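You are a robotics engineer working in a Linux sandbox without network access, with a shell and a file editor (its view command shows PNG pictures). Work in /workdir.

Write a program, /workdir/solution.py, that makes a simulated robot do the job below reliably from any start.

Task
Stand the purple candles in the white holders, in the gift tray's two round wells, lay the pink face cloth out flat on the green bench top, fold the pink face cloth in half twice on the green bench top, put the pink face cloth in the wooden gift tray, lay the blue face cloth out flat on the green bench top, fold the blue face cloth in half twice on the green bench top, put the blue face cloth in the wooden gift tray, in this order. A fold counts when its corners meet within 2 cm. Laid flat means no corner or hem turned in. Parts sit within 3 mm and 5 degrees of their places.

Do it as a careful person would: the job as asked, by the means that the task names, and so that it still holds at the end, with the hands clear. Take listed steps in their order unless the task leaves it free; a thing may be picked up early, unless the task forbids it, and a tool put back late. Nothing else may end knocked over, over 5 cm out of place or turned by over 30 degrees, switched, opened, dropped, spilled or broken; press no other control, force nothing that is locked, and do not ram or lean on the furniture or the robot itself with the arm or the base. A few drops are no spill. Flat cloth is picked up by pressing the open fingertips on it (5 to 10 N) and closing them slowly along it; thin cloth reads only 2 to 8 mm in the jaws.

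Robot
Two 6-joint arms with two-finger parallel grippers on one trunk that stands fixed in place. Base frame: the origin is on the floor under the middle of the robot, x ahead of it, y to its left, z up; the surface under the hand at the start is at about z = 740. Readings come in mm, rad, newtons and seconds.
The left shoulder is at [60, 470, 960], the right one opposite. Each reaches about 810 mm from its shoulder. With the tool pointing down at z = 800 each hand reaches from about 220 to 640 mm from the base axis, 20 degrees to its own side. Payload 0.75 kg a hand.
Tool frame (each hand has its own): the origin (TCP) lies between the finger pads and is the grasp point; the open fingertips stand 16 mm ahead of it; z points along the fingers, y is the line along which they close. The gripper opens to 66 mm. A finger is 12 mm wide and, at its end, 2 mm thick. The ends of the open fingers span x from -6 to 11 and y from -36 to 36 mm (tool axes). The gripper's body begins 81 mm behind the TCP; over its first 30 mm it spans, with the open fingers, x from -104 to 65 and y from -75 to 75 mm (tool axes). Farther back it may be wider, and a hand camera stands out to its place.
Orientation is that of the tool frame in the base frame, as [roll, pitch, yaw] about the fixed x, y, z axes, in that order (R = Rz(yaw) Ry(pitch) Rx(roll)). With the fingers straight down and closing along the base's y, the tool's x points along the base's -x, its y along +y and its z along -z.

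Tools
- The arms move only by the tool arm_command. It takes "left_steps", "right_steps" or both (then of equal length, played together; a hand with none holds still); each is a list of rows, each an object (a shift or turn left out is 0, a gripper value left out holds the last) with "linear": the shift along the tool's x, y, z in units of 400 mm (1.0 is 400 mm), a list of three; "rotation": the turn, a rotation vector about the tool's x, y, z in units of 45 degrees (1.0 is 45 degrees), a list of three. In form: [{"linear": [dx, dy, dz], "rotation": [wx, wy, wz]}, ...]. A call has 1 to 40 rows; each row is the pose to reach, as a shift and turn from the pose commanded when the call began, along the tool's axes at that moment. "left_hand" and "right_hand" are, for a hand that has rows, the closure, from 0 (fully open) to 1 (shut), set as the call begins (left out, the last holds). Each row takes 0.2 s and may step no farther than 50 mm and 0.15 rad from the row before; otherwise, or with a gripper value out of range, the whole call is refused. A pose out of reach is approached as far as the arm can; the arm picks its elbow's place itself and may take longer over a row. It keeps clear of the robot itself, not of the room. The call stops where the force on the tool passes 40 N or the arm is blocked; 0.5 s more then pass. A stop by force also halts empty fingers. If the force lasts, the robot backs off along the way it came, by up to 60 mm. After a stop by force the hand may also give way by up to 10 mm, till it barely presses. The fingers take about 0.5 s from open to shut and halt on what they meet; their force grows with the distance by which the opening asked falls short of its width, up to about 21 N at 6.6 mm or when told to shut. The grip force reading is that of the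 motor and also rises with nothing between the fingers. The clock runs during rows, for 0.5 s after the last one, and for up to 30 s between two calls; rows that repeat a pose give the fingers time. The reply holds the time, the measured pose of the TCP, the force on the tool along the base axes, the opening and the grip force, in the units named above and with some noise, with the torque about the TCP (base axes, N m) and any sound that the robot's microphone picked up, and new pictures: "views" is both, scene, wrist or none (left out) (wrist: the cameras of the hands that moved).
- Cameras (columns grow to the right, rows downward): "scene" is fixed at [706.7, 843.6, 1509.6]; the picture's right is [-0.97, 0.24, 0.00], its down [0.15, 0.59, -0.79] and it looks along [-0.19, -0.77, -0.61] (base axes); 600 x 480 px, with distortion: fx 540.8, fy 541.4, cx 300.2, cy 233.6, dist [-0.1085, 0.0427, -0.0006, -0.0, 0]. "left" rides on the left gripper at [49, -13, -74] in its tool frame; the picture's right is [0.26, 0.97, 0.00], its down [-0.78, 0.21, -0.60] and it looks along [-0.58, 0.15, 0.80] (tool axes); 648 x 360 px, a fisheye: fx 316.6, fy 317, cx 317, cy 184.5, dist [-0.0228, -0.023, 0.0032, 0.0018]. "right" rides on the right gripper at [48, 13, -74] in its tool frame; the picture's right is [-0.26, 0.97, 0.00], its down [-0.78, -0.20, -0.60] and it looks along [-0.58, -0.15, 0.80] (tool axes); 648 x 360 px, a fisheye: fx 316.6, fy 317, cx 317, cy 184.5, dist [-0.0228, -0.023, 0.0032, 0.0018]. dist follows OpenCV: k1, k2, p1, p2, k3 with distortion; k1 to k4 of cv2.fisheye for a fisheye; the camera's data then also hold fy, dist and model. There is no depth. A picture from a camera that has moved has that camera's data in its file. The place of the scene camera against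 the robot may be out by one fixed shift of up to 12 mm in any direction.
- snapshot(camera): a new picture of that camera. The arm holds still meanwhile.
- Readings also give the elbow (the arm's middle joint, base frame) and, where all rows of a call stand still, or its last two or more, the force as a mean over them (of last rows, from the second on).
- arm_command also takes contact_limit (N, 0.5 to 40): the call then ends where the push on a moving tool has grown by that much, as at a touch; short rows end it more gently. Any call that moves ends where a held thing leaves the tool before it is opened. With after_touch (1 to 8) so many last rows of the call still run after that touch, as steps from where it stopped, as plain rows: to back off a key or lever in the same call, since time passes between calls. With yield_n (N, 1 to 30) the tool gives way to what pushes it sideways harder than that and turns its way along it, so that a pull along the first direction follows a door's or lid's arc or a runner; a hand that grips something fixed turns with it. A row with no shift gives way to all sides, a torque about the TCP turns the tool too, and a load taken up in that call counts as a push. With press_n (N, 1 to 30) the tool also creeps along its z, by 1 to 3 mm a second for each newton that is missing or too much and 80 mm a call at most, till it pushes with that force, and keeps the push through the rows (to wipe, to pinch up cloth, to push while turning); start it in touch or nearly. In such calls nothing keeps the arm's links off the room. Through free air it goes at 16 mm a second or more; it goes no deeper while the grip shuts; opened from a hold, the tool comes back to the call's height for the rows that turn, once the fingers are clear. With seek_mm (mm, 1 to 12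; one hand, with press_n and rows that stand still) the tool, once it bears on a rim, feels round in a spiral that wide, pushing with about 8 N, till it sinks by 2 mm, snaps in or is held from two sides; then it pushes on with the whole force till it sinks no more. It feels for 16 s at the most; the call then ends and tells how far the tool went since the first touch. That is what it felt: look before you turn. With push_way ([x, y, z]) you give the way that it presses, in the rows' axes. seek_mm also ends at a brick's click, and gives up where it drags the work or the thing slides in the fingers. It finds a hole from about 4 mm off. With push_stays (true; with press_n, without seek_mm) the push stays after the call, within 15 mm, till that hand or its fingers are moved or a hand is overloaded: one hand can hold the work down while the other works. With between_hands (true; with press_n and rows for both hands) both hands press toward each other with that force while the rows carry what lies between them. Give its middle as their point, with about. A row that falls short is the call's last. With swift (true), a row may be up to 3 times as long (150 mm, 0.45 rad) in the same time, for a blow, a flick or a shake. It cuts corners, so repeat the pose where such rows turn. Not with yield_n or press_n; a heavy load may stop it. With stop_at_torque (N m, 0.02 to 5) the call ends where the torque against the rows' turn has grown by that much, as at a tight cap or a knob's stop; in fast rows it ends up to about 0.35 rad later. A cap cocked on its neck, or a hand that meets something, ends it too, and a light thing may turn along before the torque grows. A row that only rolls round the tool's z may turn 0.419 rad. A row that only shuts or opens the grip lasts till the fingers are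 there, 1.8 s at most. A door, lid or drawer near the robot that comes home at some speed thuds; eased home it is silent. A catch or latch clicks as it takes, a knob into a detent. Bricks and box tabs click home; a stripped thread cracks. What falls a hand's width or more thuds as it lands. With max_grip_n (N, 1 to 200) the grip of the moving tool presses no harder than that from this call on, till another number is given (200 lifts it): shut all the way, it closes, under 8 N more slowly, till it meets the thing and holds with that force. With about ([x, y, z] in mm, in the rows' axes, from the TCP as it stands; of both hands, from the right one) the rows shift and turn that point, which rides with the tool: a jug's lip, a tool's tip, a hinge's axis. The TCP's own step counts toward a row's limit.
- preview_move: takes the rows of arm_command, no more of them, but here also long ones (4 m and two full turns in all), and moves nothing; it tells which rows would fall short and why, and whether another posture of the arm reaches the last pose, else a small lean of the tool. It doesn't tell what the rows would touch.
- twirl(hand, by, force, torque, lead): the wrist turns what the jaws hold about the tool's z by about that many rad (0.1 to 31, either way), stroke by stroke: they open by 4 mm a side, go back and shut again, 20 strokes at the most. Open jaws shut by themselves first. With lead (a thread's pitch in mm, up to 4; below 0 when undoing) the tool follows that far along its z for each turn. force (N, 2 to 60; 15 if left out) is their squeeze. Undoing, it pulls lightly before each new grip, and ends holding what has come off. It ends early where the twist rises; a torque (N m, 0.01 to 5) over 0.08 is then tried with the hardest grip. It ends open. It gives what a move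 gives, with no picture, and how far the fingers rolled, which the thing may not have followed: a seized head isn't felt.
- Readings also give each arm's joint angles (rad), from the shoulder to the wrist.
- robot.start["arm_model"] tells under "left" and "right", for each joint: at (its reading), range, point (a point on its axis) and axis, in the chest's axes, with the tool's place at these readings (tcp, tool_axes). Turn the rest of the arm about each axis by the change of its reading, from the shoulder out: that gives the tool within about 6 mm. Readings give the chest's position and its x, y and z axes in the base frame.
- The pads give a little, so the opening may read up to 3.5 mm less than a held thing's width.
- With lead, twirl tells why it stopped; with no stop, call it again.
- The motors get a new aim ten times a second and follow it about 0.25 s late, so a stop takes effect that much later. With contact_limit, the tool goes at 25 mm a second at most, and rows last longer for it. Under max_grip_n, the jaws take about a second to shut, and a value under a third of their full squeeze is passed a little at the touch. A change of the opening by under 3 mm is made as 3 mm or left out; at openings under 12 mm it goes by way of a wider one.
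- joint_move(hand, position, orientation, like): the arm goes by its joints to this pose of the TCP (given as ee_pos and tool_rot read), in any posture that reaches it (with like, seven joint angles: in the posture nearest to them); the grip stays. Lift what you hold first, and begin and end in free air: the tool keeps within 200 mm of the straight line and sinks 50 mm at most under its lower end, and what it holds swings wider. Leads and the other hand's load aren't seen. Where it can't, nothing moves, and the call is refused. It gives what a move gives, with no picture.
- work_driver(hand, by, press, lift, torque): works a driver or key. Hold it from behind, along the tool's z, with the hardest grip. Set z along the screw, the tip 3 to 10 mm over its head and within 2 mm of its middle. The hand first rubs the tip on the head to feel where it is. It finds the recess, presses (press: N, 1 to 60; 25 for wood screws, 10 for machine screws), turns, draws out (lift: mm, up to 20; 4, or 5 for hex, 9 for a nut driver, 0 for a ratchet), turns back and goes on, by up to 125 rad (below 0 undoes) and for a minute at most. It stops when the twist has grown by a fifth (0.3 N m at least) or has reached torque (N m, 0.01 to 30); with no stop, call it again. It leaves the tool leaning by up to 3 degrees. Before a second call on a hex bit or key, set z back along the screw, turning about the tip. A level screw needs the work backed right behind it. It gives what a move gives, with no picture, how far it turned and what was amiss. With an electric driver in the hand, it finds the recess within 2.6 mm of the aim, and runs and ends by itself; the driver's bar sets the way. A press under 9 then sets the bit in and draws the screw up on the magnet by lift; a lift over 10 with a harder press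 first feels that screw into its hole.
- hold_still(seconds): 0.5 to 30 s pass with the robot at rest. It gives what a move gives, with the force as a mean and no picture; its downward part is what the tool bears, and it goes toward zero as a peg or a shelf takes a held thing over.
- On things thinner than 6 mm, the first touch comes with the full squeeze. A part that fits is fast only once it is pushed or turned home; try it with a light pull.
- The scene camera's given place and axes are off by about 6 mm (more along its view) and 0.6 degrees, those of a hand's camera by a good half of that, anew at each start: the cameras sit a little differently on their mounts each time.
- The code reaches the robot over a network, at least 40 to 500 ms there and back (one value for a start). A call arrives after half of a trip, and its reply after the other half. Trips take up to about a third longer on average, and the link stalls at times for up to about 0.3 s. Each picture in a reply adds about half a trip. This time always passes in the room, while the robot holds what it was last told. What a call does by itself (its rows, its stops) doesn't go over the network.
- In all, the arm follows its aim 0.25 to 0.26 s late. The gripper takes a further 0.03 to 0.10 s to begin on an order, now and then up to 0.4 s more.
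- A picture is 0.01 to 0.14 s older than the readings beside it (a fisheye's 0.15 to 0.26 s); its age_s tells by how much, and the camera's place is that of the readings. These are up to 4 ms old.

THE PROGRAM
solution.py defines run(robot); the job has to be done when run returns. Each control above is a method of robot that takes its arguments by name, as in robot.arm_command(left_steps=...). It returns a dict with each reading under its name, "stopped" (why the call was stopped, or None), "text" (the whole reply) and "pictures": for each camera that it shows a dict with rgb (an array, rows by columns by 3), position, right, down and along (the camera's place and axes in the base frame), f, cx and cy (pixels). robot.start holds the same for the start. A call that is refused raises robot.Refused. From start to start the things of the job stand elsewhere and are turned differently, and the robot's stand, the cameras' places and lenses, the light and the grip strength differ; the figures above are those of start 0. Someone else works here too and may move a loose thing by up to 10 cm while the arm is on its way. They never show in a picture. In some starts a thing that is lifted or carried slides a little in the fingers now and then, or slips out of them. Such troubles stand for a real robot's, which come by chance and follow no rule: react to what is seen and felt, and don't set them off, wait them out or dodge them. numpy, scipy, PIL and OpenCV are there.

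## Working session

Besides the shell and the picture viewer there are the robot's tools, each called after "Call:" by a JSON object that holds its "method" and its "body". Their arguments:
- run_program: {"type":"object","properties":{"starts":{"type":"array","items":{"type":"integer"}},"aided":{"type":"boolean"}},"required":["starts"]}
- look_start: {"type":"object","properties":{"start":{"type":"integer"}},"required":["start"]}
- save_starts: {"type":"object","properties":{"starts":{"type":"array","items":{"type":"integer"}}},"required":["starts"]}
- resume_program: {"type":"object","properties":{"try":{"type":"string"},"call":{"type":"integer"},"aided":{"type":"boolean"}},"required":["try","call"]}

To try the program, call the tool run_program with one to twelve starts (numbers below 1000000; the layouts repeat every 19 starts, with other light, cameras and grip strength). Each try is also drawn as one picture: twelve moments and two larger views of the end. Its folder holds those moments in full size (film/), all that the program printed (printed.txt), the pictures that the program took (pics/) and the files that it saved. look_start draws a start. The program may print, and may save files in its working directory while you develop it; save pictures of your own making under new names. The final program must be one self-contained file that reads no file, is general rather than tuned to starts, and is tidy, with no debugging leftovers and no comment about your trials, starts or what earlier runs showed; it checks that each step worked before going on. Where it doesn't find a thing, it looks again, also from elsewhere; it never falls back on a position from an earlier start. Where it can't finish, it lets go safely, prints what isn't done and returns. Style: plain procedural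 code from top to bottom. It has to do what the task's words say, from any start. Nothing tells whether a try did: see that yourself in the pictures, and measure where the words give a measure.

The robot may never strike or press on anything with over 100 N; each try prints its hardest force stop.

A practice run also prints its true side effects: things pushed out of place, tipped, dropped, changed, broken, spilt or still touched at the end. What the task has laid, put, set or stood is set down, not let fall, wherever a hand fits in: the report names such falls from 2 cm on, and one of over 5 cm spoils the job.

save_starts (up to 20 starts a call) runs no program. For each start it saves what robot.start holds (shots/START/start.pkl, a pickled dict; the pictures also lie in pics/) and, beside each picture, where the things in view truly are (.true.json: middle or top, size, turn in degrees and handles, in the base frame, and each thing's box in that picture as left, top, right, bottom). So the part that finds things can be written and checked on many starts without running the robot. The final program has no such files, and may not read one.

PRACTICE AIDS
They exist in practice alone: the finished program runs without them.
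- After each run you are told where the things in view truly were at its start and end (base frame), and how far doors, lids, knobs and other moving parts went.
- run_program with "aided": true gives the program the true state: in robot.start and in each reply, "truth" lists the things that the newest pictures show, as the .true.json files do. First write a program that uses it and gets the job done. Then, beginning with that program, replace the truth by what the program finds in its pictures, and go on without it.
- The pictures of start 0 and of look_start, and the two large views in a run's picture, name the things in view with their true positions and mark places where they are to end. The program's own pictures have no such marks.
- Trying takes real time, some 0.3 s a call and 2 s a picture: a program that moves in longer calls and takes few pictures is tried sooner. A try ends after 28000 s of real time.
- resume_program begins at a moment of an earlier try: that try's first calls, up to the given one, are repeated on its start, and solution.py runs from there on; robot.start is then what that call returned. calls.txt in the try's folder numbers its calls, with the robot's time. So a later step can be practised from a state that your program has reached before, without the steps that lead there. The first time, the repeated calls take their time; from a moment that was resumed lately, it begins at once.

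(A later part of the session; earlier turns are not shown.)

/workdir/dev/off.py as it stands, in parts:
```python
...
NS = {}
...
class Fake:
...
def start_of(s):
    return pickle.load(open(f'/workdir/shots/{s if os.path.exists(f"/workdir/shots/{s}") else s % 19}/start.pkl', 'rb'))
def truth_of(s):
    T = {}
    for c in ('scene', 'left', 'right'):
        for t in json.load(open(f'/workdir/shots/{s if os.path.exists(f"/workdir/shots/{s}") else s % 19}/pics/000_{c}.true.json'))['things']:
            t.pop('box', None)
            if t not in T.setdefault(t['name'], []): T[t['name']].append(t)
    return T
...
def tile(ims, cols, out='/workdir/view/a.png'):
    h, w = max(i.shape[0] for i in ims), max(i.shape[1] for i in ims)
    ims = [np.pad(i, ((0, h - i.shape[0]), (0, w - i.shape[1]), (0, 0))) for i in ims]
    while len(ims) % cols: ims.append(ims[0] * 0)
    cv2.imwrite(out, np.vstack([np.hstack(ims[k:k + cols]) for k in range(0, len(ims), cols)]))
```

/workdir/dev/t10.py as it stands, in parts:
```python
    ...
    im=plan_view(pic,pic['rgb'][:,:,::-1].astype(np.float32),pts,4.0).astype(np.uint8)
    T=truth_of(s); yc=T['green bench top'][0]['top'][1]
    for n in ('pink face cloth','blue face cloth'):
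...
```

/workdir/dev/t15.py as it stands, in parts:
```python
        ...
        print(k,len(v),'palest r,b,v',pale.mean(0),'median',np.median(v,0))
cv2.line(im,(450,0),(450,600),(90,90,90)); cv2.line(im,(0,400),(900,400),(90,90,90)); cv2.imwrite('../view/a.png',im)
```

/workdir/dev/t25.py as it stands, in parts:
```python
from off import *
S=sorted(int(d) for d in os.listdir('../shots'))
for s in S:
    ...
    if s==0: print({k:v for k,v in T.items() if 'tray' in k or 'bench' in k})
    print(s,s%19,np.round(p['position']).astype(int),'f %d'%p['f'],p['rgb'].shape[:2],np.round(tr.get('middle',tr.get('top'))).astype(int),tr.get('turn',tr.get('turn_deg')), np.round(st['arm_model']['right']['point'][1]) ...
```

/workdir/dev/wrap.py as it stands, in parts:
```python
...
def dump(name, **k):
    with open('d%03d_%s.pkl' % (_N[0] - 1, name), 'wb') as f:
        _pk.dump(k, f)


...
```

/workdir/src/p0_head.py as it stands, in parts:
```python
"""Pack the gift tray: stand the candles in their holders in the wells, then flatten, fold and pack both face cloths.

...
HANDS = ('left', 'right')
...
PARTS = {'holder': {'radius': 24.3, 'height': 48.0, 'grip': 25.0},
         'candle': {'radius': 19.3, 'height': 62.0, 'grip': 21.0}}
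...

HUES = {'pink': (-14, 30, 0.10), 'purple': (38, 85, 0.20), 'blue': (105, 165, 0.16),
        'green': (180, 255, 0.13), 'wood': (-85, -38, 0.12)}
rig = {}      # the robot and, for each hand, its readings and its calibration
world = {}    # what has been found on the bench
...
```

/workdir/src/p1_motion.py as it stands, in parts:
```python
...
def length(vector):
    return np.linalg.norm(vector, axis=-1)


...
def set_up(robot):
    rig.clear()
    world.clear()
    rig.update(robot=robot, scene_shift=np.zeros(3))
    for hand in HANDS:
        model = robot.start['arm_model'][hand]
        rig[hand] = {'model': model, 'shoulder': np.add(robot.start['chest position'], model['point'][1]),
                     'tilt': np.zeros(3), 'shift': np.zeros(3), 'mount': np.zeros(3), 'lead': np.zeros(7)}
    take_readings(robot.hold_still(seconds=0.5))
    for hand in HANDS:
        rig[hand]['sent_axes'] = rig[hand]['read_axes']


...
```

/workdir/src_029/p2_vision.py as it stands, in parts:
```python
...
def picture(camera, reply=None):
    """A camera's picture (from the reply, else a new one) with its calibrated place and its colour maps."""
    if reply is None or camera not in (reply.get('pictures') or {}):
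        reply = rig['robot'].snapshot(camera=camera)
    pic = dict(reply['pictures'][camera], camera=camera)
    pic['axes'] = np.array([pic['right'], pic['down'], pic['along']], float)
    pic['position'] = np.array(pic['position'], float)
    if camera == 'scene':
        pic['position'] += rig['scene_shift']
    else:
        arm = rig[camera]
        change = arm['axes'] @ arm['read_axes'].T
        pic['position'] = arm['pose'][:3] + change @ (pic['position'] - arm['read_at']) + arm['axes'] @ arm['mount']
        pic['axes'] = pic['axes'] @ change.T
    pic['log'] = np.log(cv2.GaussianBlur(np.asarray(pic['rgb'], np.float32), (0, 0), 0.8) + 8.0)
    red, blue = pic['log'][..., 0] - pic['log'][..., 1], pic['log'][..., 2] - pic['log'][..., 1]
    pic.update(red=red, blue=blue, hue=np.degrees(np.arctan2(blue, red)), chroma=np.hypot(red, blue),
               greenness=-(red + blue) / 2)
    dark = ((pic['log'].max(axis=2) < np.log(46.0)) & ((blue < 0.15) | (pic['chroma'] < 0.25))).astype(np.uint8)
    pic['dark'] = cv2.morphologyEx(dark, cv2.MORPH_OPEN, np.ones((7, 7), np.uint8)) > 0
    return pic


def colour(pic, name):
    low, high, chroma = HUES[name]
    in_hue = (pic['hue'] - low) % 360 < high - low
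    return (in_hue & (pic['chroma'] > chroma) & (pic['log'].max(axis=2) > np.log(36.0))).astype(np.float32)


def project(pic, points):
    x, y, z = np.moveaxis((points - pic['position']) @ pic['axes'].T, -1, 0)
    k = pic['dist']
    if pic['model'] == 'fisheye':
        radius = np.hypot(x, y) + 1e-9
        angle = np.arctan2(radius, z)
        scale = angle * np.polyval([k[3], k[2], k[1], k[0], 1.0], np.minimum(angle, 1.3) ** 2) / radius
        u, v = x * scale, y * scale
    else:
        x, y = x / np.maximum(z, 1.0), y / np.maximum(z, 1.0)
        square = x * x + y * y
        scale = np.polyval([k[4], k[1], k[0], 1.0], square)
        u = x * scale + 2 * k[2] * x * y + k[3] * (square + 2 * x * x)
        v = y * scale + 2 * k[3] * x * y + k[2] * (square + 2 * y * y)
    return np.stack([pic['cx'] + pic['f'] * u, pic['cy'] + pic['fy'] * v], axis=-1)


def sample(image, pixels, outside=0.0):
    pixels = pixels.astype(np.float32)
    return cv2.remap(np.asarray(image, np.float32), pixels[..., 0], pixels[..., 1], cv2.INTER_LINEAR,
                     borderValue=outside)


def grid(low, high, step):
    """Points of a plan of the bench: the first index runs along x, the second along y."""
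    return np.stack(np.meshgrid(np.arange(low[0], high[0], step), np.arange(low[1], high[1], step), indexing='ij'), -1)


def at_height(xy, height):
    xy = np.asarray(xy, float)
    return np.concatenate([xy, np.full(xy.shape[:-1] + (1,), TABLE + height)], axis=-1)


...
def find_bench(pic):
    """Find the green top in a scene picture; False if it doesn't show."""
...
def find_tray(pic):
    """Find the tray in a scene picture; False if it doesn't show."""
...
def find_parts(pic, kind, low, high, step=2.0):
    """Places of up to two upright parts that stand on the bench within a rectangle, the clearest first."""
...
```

```bash
cd /workdir/dev; cat > t26.py <<'EOF'
from off import *
import matplotlib; matplotlib.use('Agg'); import matplotlib.pyplot as plt
S=sorted(int(d) for d in os.listdir('../shots'))
D={}
for s in S:
    st=start_of(s); T=truth_of(s); set_up(Fake(st))
    yc=T['green bench top'][0]['top'][1]
    for cam in ('scene','left','right'):
        pic=picture(cam,st); d={}
        def med(P):
            px=project(pic,P)[None]; ok=(sample(~pic['dark'],px)>0.99)[0]
            if ok.sum()<8: return None
            return np.array([np.median(sample(pic[k],px)[0][ok]) for k in ('red','blue')]+[np.median(sample(pic['log'][...,1],px)[0][ok])])
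        d['green']=med(at_height(grid((280,yc-170),(900,yc+400),10.).reshape(-1,2),0))
        d['wood']=med(at_height(grid((400,yc-340),(660,yc-230),10.).reshape(-1,2),5))
        for k in ('pink','blue'):
            t=T.get(k+' face cloth')
            if t: 
                c=np.array(t[0].get('centre',t[0].get('middle',t[0].get('top'))))[:2]
                d[k]=med(at_height(grid(c-20,c+21,5.).reshape(-1,2),20))
        t=[v[0] for k,v in T.items() if 'purple' in k]
        if t: c=np.array(t[0]['centre'])[:2]; d['purple']=med(at_height(grid(c-8,c+9,3.).reshape(-1,2),55))
        D[s,cam]=d
pickle.dump(D,open('colours.pkl','wb'))
fig,ax=plt.subplots(2,2,figsize=(14,12))
for (s,cam),d in D.items():
    for k,col in dict(green='g',wood='orange',pink='m',blue='b',purple='k').items():
        if d.get(k) is not None:
            ax[0,int(cam!='scene')].plot(*d[k][:2],'.',color=col)
            if d['green'] is not None: ax[1,int(cam!='scene')].plot(*(d[k]-d['green'])[:2],'.',color=col)
for a in ax.ravel(): a.grid(); a.set_aspect(1)
plt.tight_layout(); plt.savefig('../view/a.png',dpi=80)
print(st['arm_model']['right']['range'])
EOF
python3 t26.py
```

```text
Traceback (most recent call last):
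  File "/workdir/dev/t26.py", line 2, in <module>
    import matplotlib; matplotlib.use('Agg'); import matplotlib.pyplot as plt
    ^^^^^^^^^^^^^^^^^
ModuleNotFoundError: No module named 'matplotlib'
```

View /workdir/view/a.png

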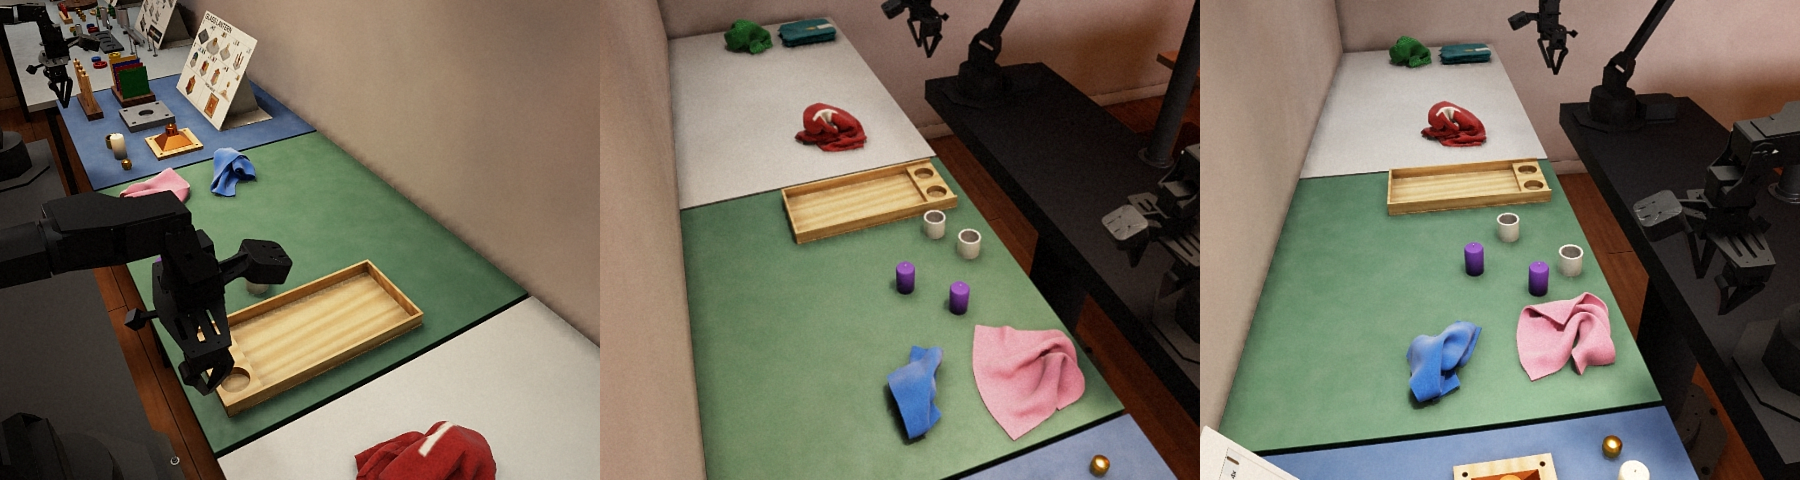

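```bash
cd /workdir/dev; python3 - <<'EOF'
s=open('t26.py').read()
s=s.replace("import matplotlib; matplotlib.use('Agg'); import matplotlib.pyplot as plt\n","")
s=s[:s.index('fig,ax')]+'''
ims=[np.full((520,600,3),255,np.uint8) for _ in range(4)]
f=lambda v:(int(300+v[0]*250),int(300-v[1]*250))
for im in ims:
    for k in np.arange(-1.2,1.3,0.2):
        c=(0,0,0) if abs(k)<1e-6 else (220,220,220)
        cv2.line(im,f((k,-2)),f((k,2)),c); cv2.line(im,f((-2,k)),f((2,k)),c)
for (s,cam),d in D.items():
    for k,col in dict(green=(0,150,0),wood=(0,140,255),pink=(255,0,255),blue=(255,0,0),purple=(0,0,0)).items():
        if d.get(k) is not None:
            cv2.circle(ims[int(cam!='scene')],f(d[k]),2,col,-1)
            if d['green'] is not None: cv2.circle(ims[2+int(cam!='scene')],f(d[k]-d['green']+[-0.25,-0.17,0]),2,col,-1)
tile(ims,2)
print(st['arm_model']['right']['range'])
'''
open('t26.py','w').write(s)
EOF
python3 t26.py
```

```text
[[-3.05433, 3.05433], [-1.81514, 1.22173], [0.0, 0.0], [0.03491, 3.10669], [-3.05433, 3.05433], [-1.8326, 2.19911], [-3.05433, 3.05433]]
```

View /workdir/view/a.png

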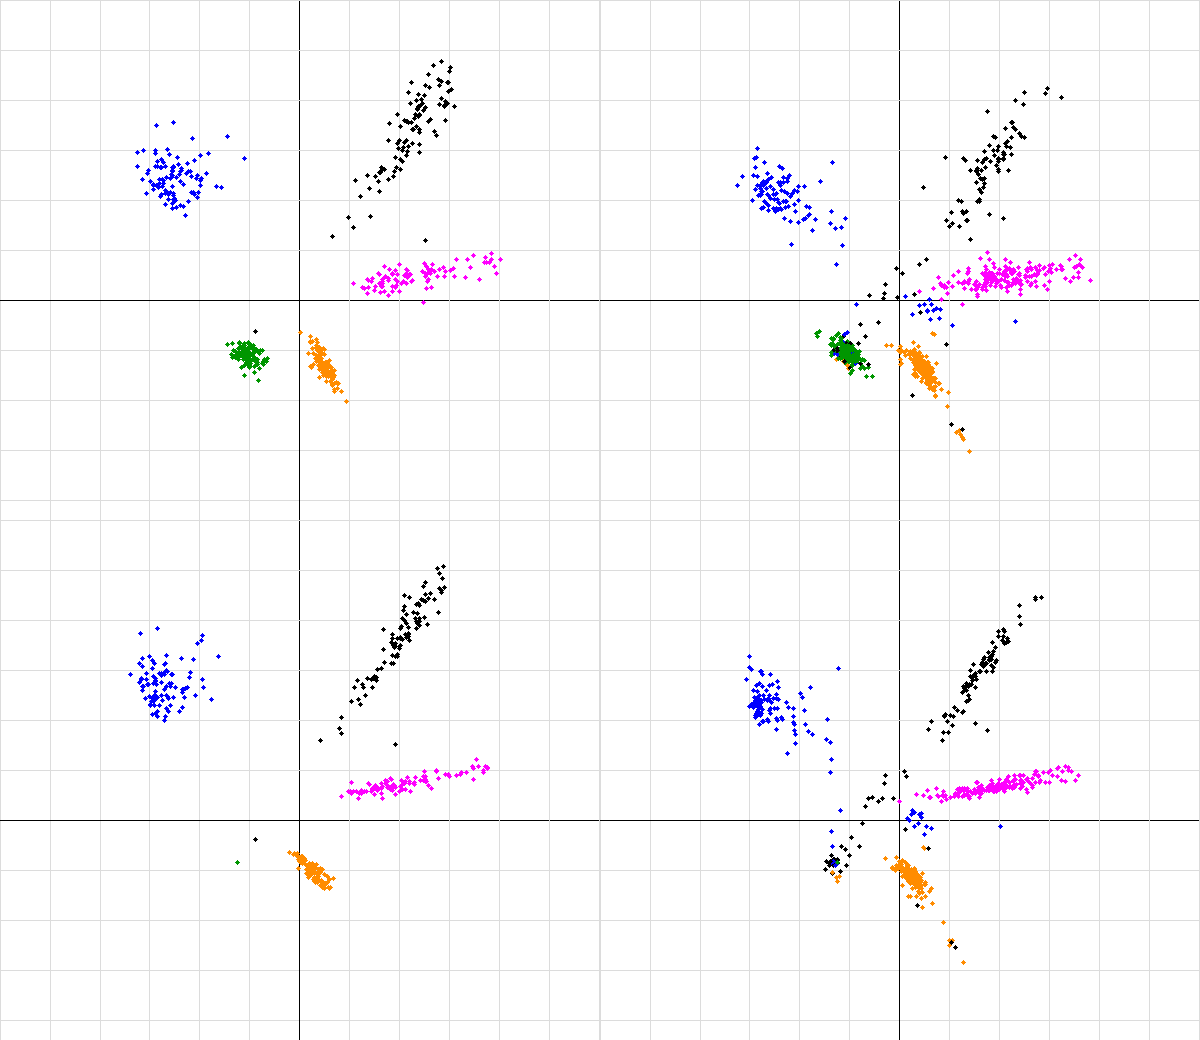

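```bash
cd /workdir; python3 - <<'EOF'
s=open('src/p2_vision.py').read()
s=s.replace("""    red, blue = pic['log'][..., 0] - pic['log'][..., 1], pic['log'][..., 2] - pic['log'][..., 1]
""","""    pic['log'] -= rig['cast'].get(camera, 0.0)
    red, blue = pic['log'][..., 0] - pic['log'][..., 1], pic['log'][..., 2] - pic['log'][..., 1]
""")
s=s.replace("""def project(pic, points):""","""def balance_colours():
    \"\"\"Take each camera's colour cast from how it shows the green bench top.\"\"\"
    for camera in ('scene',) + HANDS:
        pic = picture(camera, rig['robot'].start)
        green = pic['log'][colour(pic, 'green') > 0]
        if len(green) > 5000:
            rig['cast'][camera] = (np.median(green - green[:, 1:2], axis=0) - BENCH_GREEN).astype(np.float32)


def project(pic, points):""",1)
open('src/p2_vision.py','w').write(s)
s=open('src/p1_motion.py').read()
s=s.replace("rig.update(robot=robot, scene_shift=np.zeros(3))","rig.update(robot=robot, scene_shift=np.zeros(3), cast={})")
open('src/p1_motion.py','w').write(s)
s=open('src/p0_head.py').read()
s=s.replace("HUES = {","BENCH_GREEN = np.array([-0.21, 0.0, -0.21])   # logarithms of its red, green and blue, against its green\nHUES = {")
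open('src/p0_head.py','w').write(s)
EOF
cd dev; nproc; cat > t27.py <<'EOF'
from off import *
from multiprocessing import Pool
cv2.setNumThreads(1)
def one(s):
    st=start_of(s); T=truth_of(s); set_up(Fake(st)); world['filled']=[None,None]
    if len(sys.argv)<2: balance_colours()
    pic=picture('scene',st); yc=T['green bench top'][0]['top'][1]
    if not find_bench(pic): return s,'no bench'
    log=[]; NS['dbg']=lambda *a: log.append(a)
    ok=find_tray(pic)
    b=world['bench']-[[259,yc-410],[939,yc+410]]
    if not ok: return s,'no tray',b.ravel(),log
    e=world['tray']-[494,yc-285,0]; e[2]=np.degrees(e[2]); rise=world['tray_rise']
    rig['scene_shift'][2]-=rise; rig['scene_shift'][:2]-=e[:2]; pic=picture('scene',st); world['tray'][:2]-=e[:2]; world['bench']-=e[:2]
    out=[]
    for kind in PARTS:
        tr=[np.array(t['centre'][:2]) for k,v in T.items() if kind in k.split()[-1] for t in v if 'centre' in t and ('purple' in k or 'white' in k)]
        f=find_parts(pic,kind,*world['bench'])
        out.append([int(min(length(p-t) for t in tr)) for p in f])
    return s,log[0][1],e.round(1),round(rise),b.ravel().round(),out
if __name__=='__main__':
    S=sorted(int(d) for d in os.listdir('../shots'))
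    with Pool(4) as p:
        for r in p.map(one,S):
            bad=len(r)<6 or np.abs(r[2][:2]).max()>25 or abs(r[2][2])>2 or np.abs(r[4]).max()>45 or any(len(o)<2 or max(o)>15 for o in r[5])
            if bad: print(*r)
EOF
OMP_NUM_THREADS=1 OPENBLAS_NUM_THREADS=1 python3 t27.py
```

```text
2
4 [113, 153] [-1.4 18.5 -0.3] 6 [-18.   9.  22.  71.] [[8, 9], [16, 12]]
9 no tray [ -9. -30.  13.   8.] [('tray', [55, 62], array([ 499.65, -225.52,   -3.16]), np.float64(-181.1813947928171), np.float64(0.3869079735710761))]
36 [170, 103] [ -3.4 -26.8   1.3] 7 [-24. -47.  16.   0.] [[5, 4], [8, 8]]
121 [138, 201] [ -4.  -13.8  -0.4] 11 [-12. -53.  13.  -6.] [[2, 2], [4, 1]]
129 [123, 215] [-1.6  2.6  0.1] 18 [-18.   1.  13.  51.] [[2, 1], [2, 4]]
134 [114, 181] [-12.   -4.1  -0.1] 7 [-27. -17.  -2.  12.] [[0], [1, 2]]
138 [99, 93] [   2.5  -33.8 -180.4] -1 [-18. -56.  10.   0.] [[12, 16], [17, 16]]
143 no tray [ -6. -19.  10.   4.] [('tray', [52, 43], array([ 471.4 , -143.23,    1.56]), np.float64(89.58720762609711), np.float64(10.641348243498932))]
144 [205, 131] [-7.  11.2 -0.1] 14 [-18.   7.  16.  69.] [[3, 3], [11, 9]]
152 [148, 229] [ 5.3 16.2  0.1] 5 [-3.  7. 16. 48.] [[0, 3], [1, 4]]
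161 [93, 89] [  1.2 -29.5   0. ] 0 [-12. -45.  10.  -7.] [[6], [7, 6]]
165 no tray [-15.   1.   7.  36.] [('tray', [39, 43], array([ 447.47, -156.92,   -1.56]), np.float64(-89.2892526309778), np.float64(-11.134540068826675))]
```

```bash
cd /workdir/dev; cat > t28.py <<'EOF'
from off import *
ims=[]
for s in map(int,sys.argv[1:]):
    st=start_of(s); set_up(Fake(st)); balance_colours(); pic=picture('scene',st)
    im=pic['rgb'][:,:,::-1].copy(); m=colour(pic,'wood')>0
    cs,_=cv2.findContours(m.astype(np.uint8),cv2.RETR_LIST,cv2.CHAIN_APPROX_NONE); cv2.drawContours(im,cs,-1,(0,0,255),1)
    cv2.putText(im,str(s),(5,20),0,.7,(0,255,255),2); ims.append(im)
tile(ims,3)
EOF
python3 t28.py 9 138 143 165 134 161
```

```text
(no output)
```

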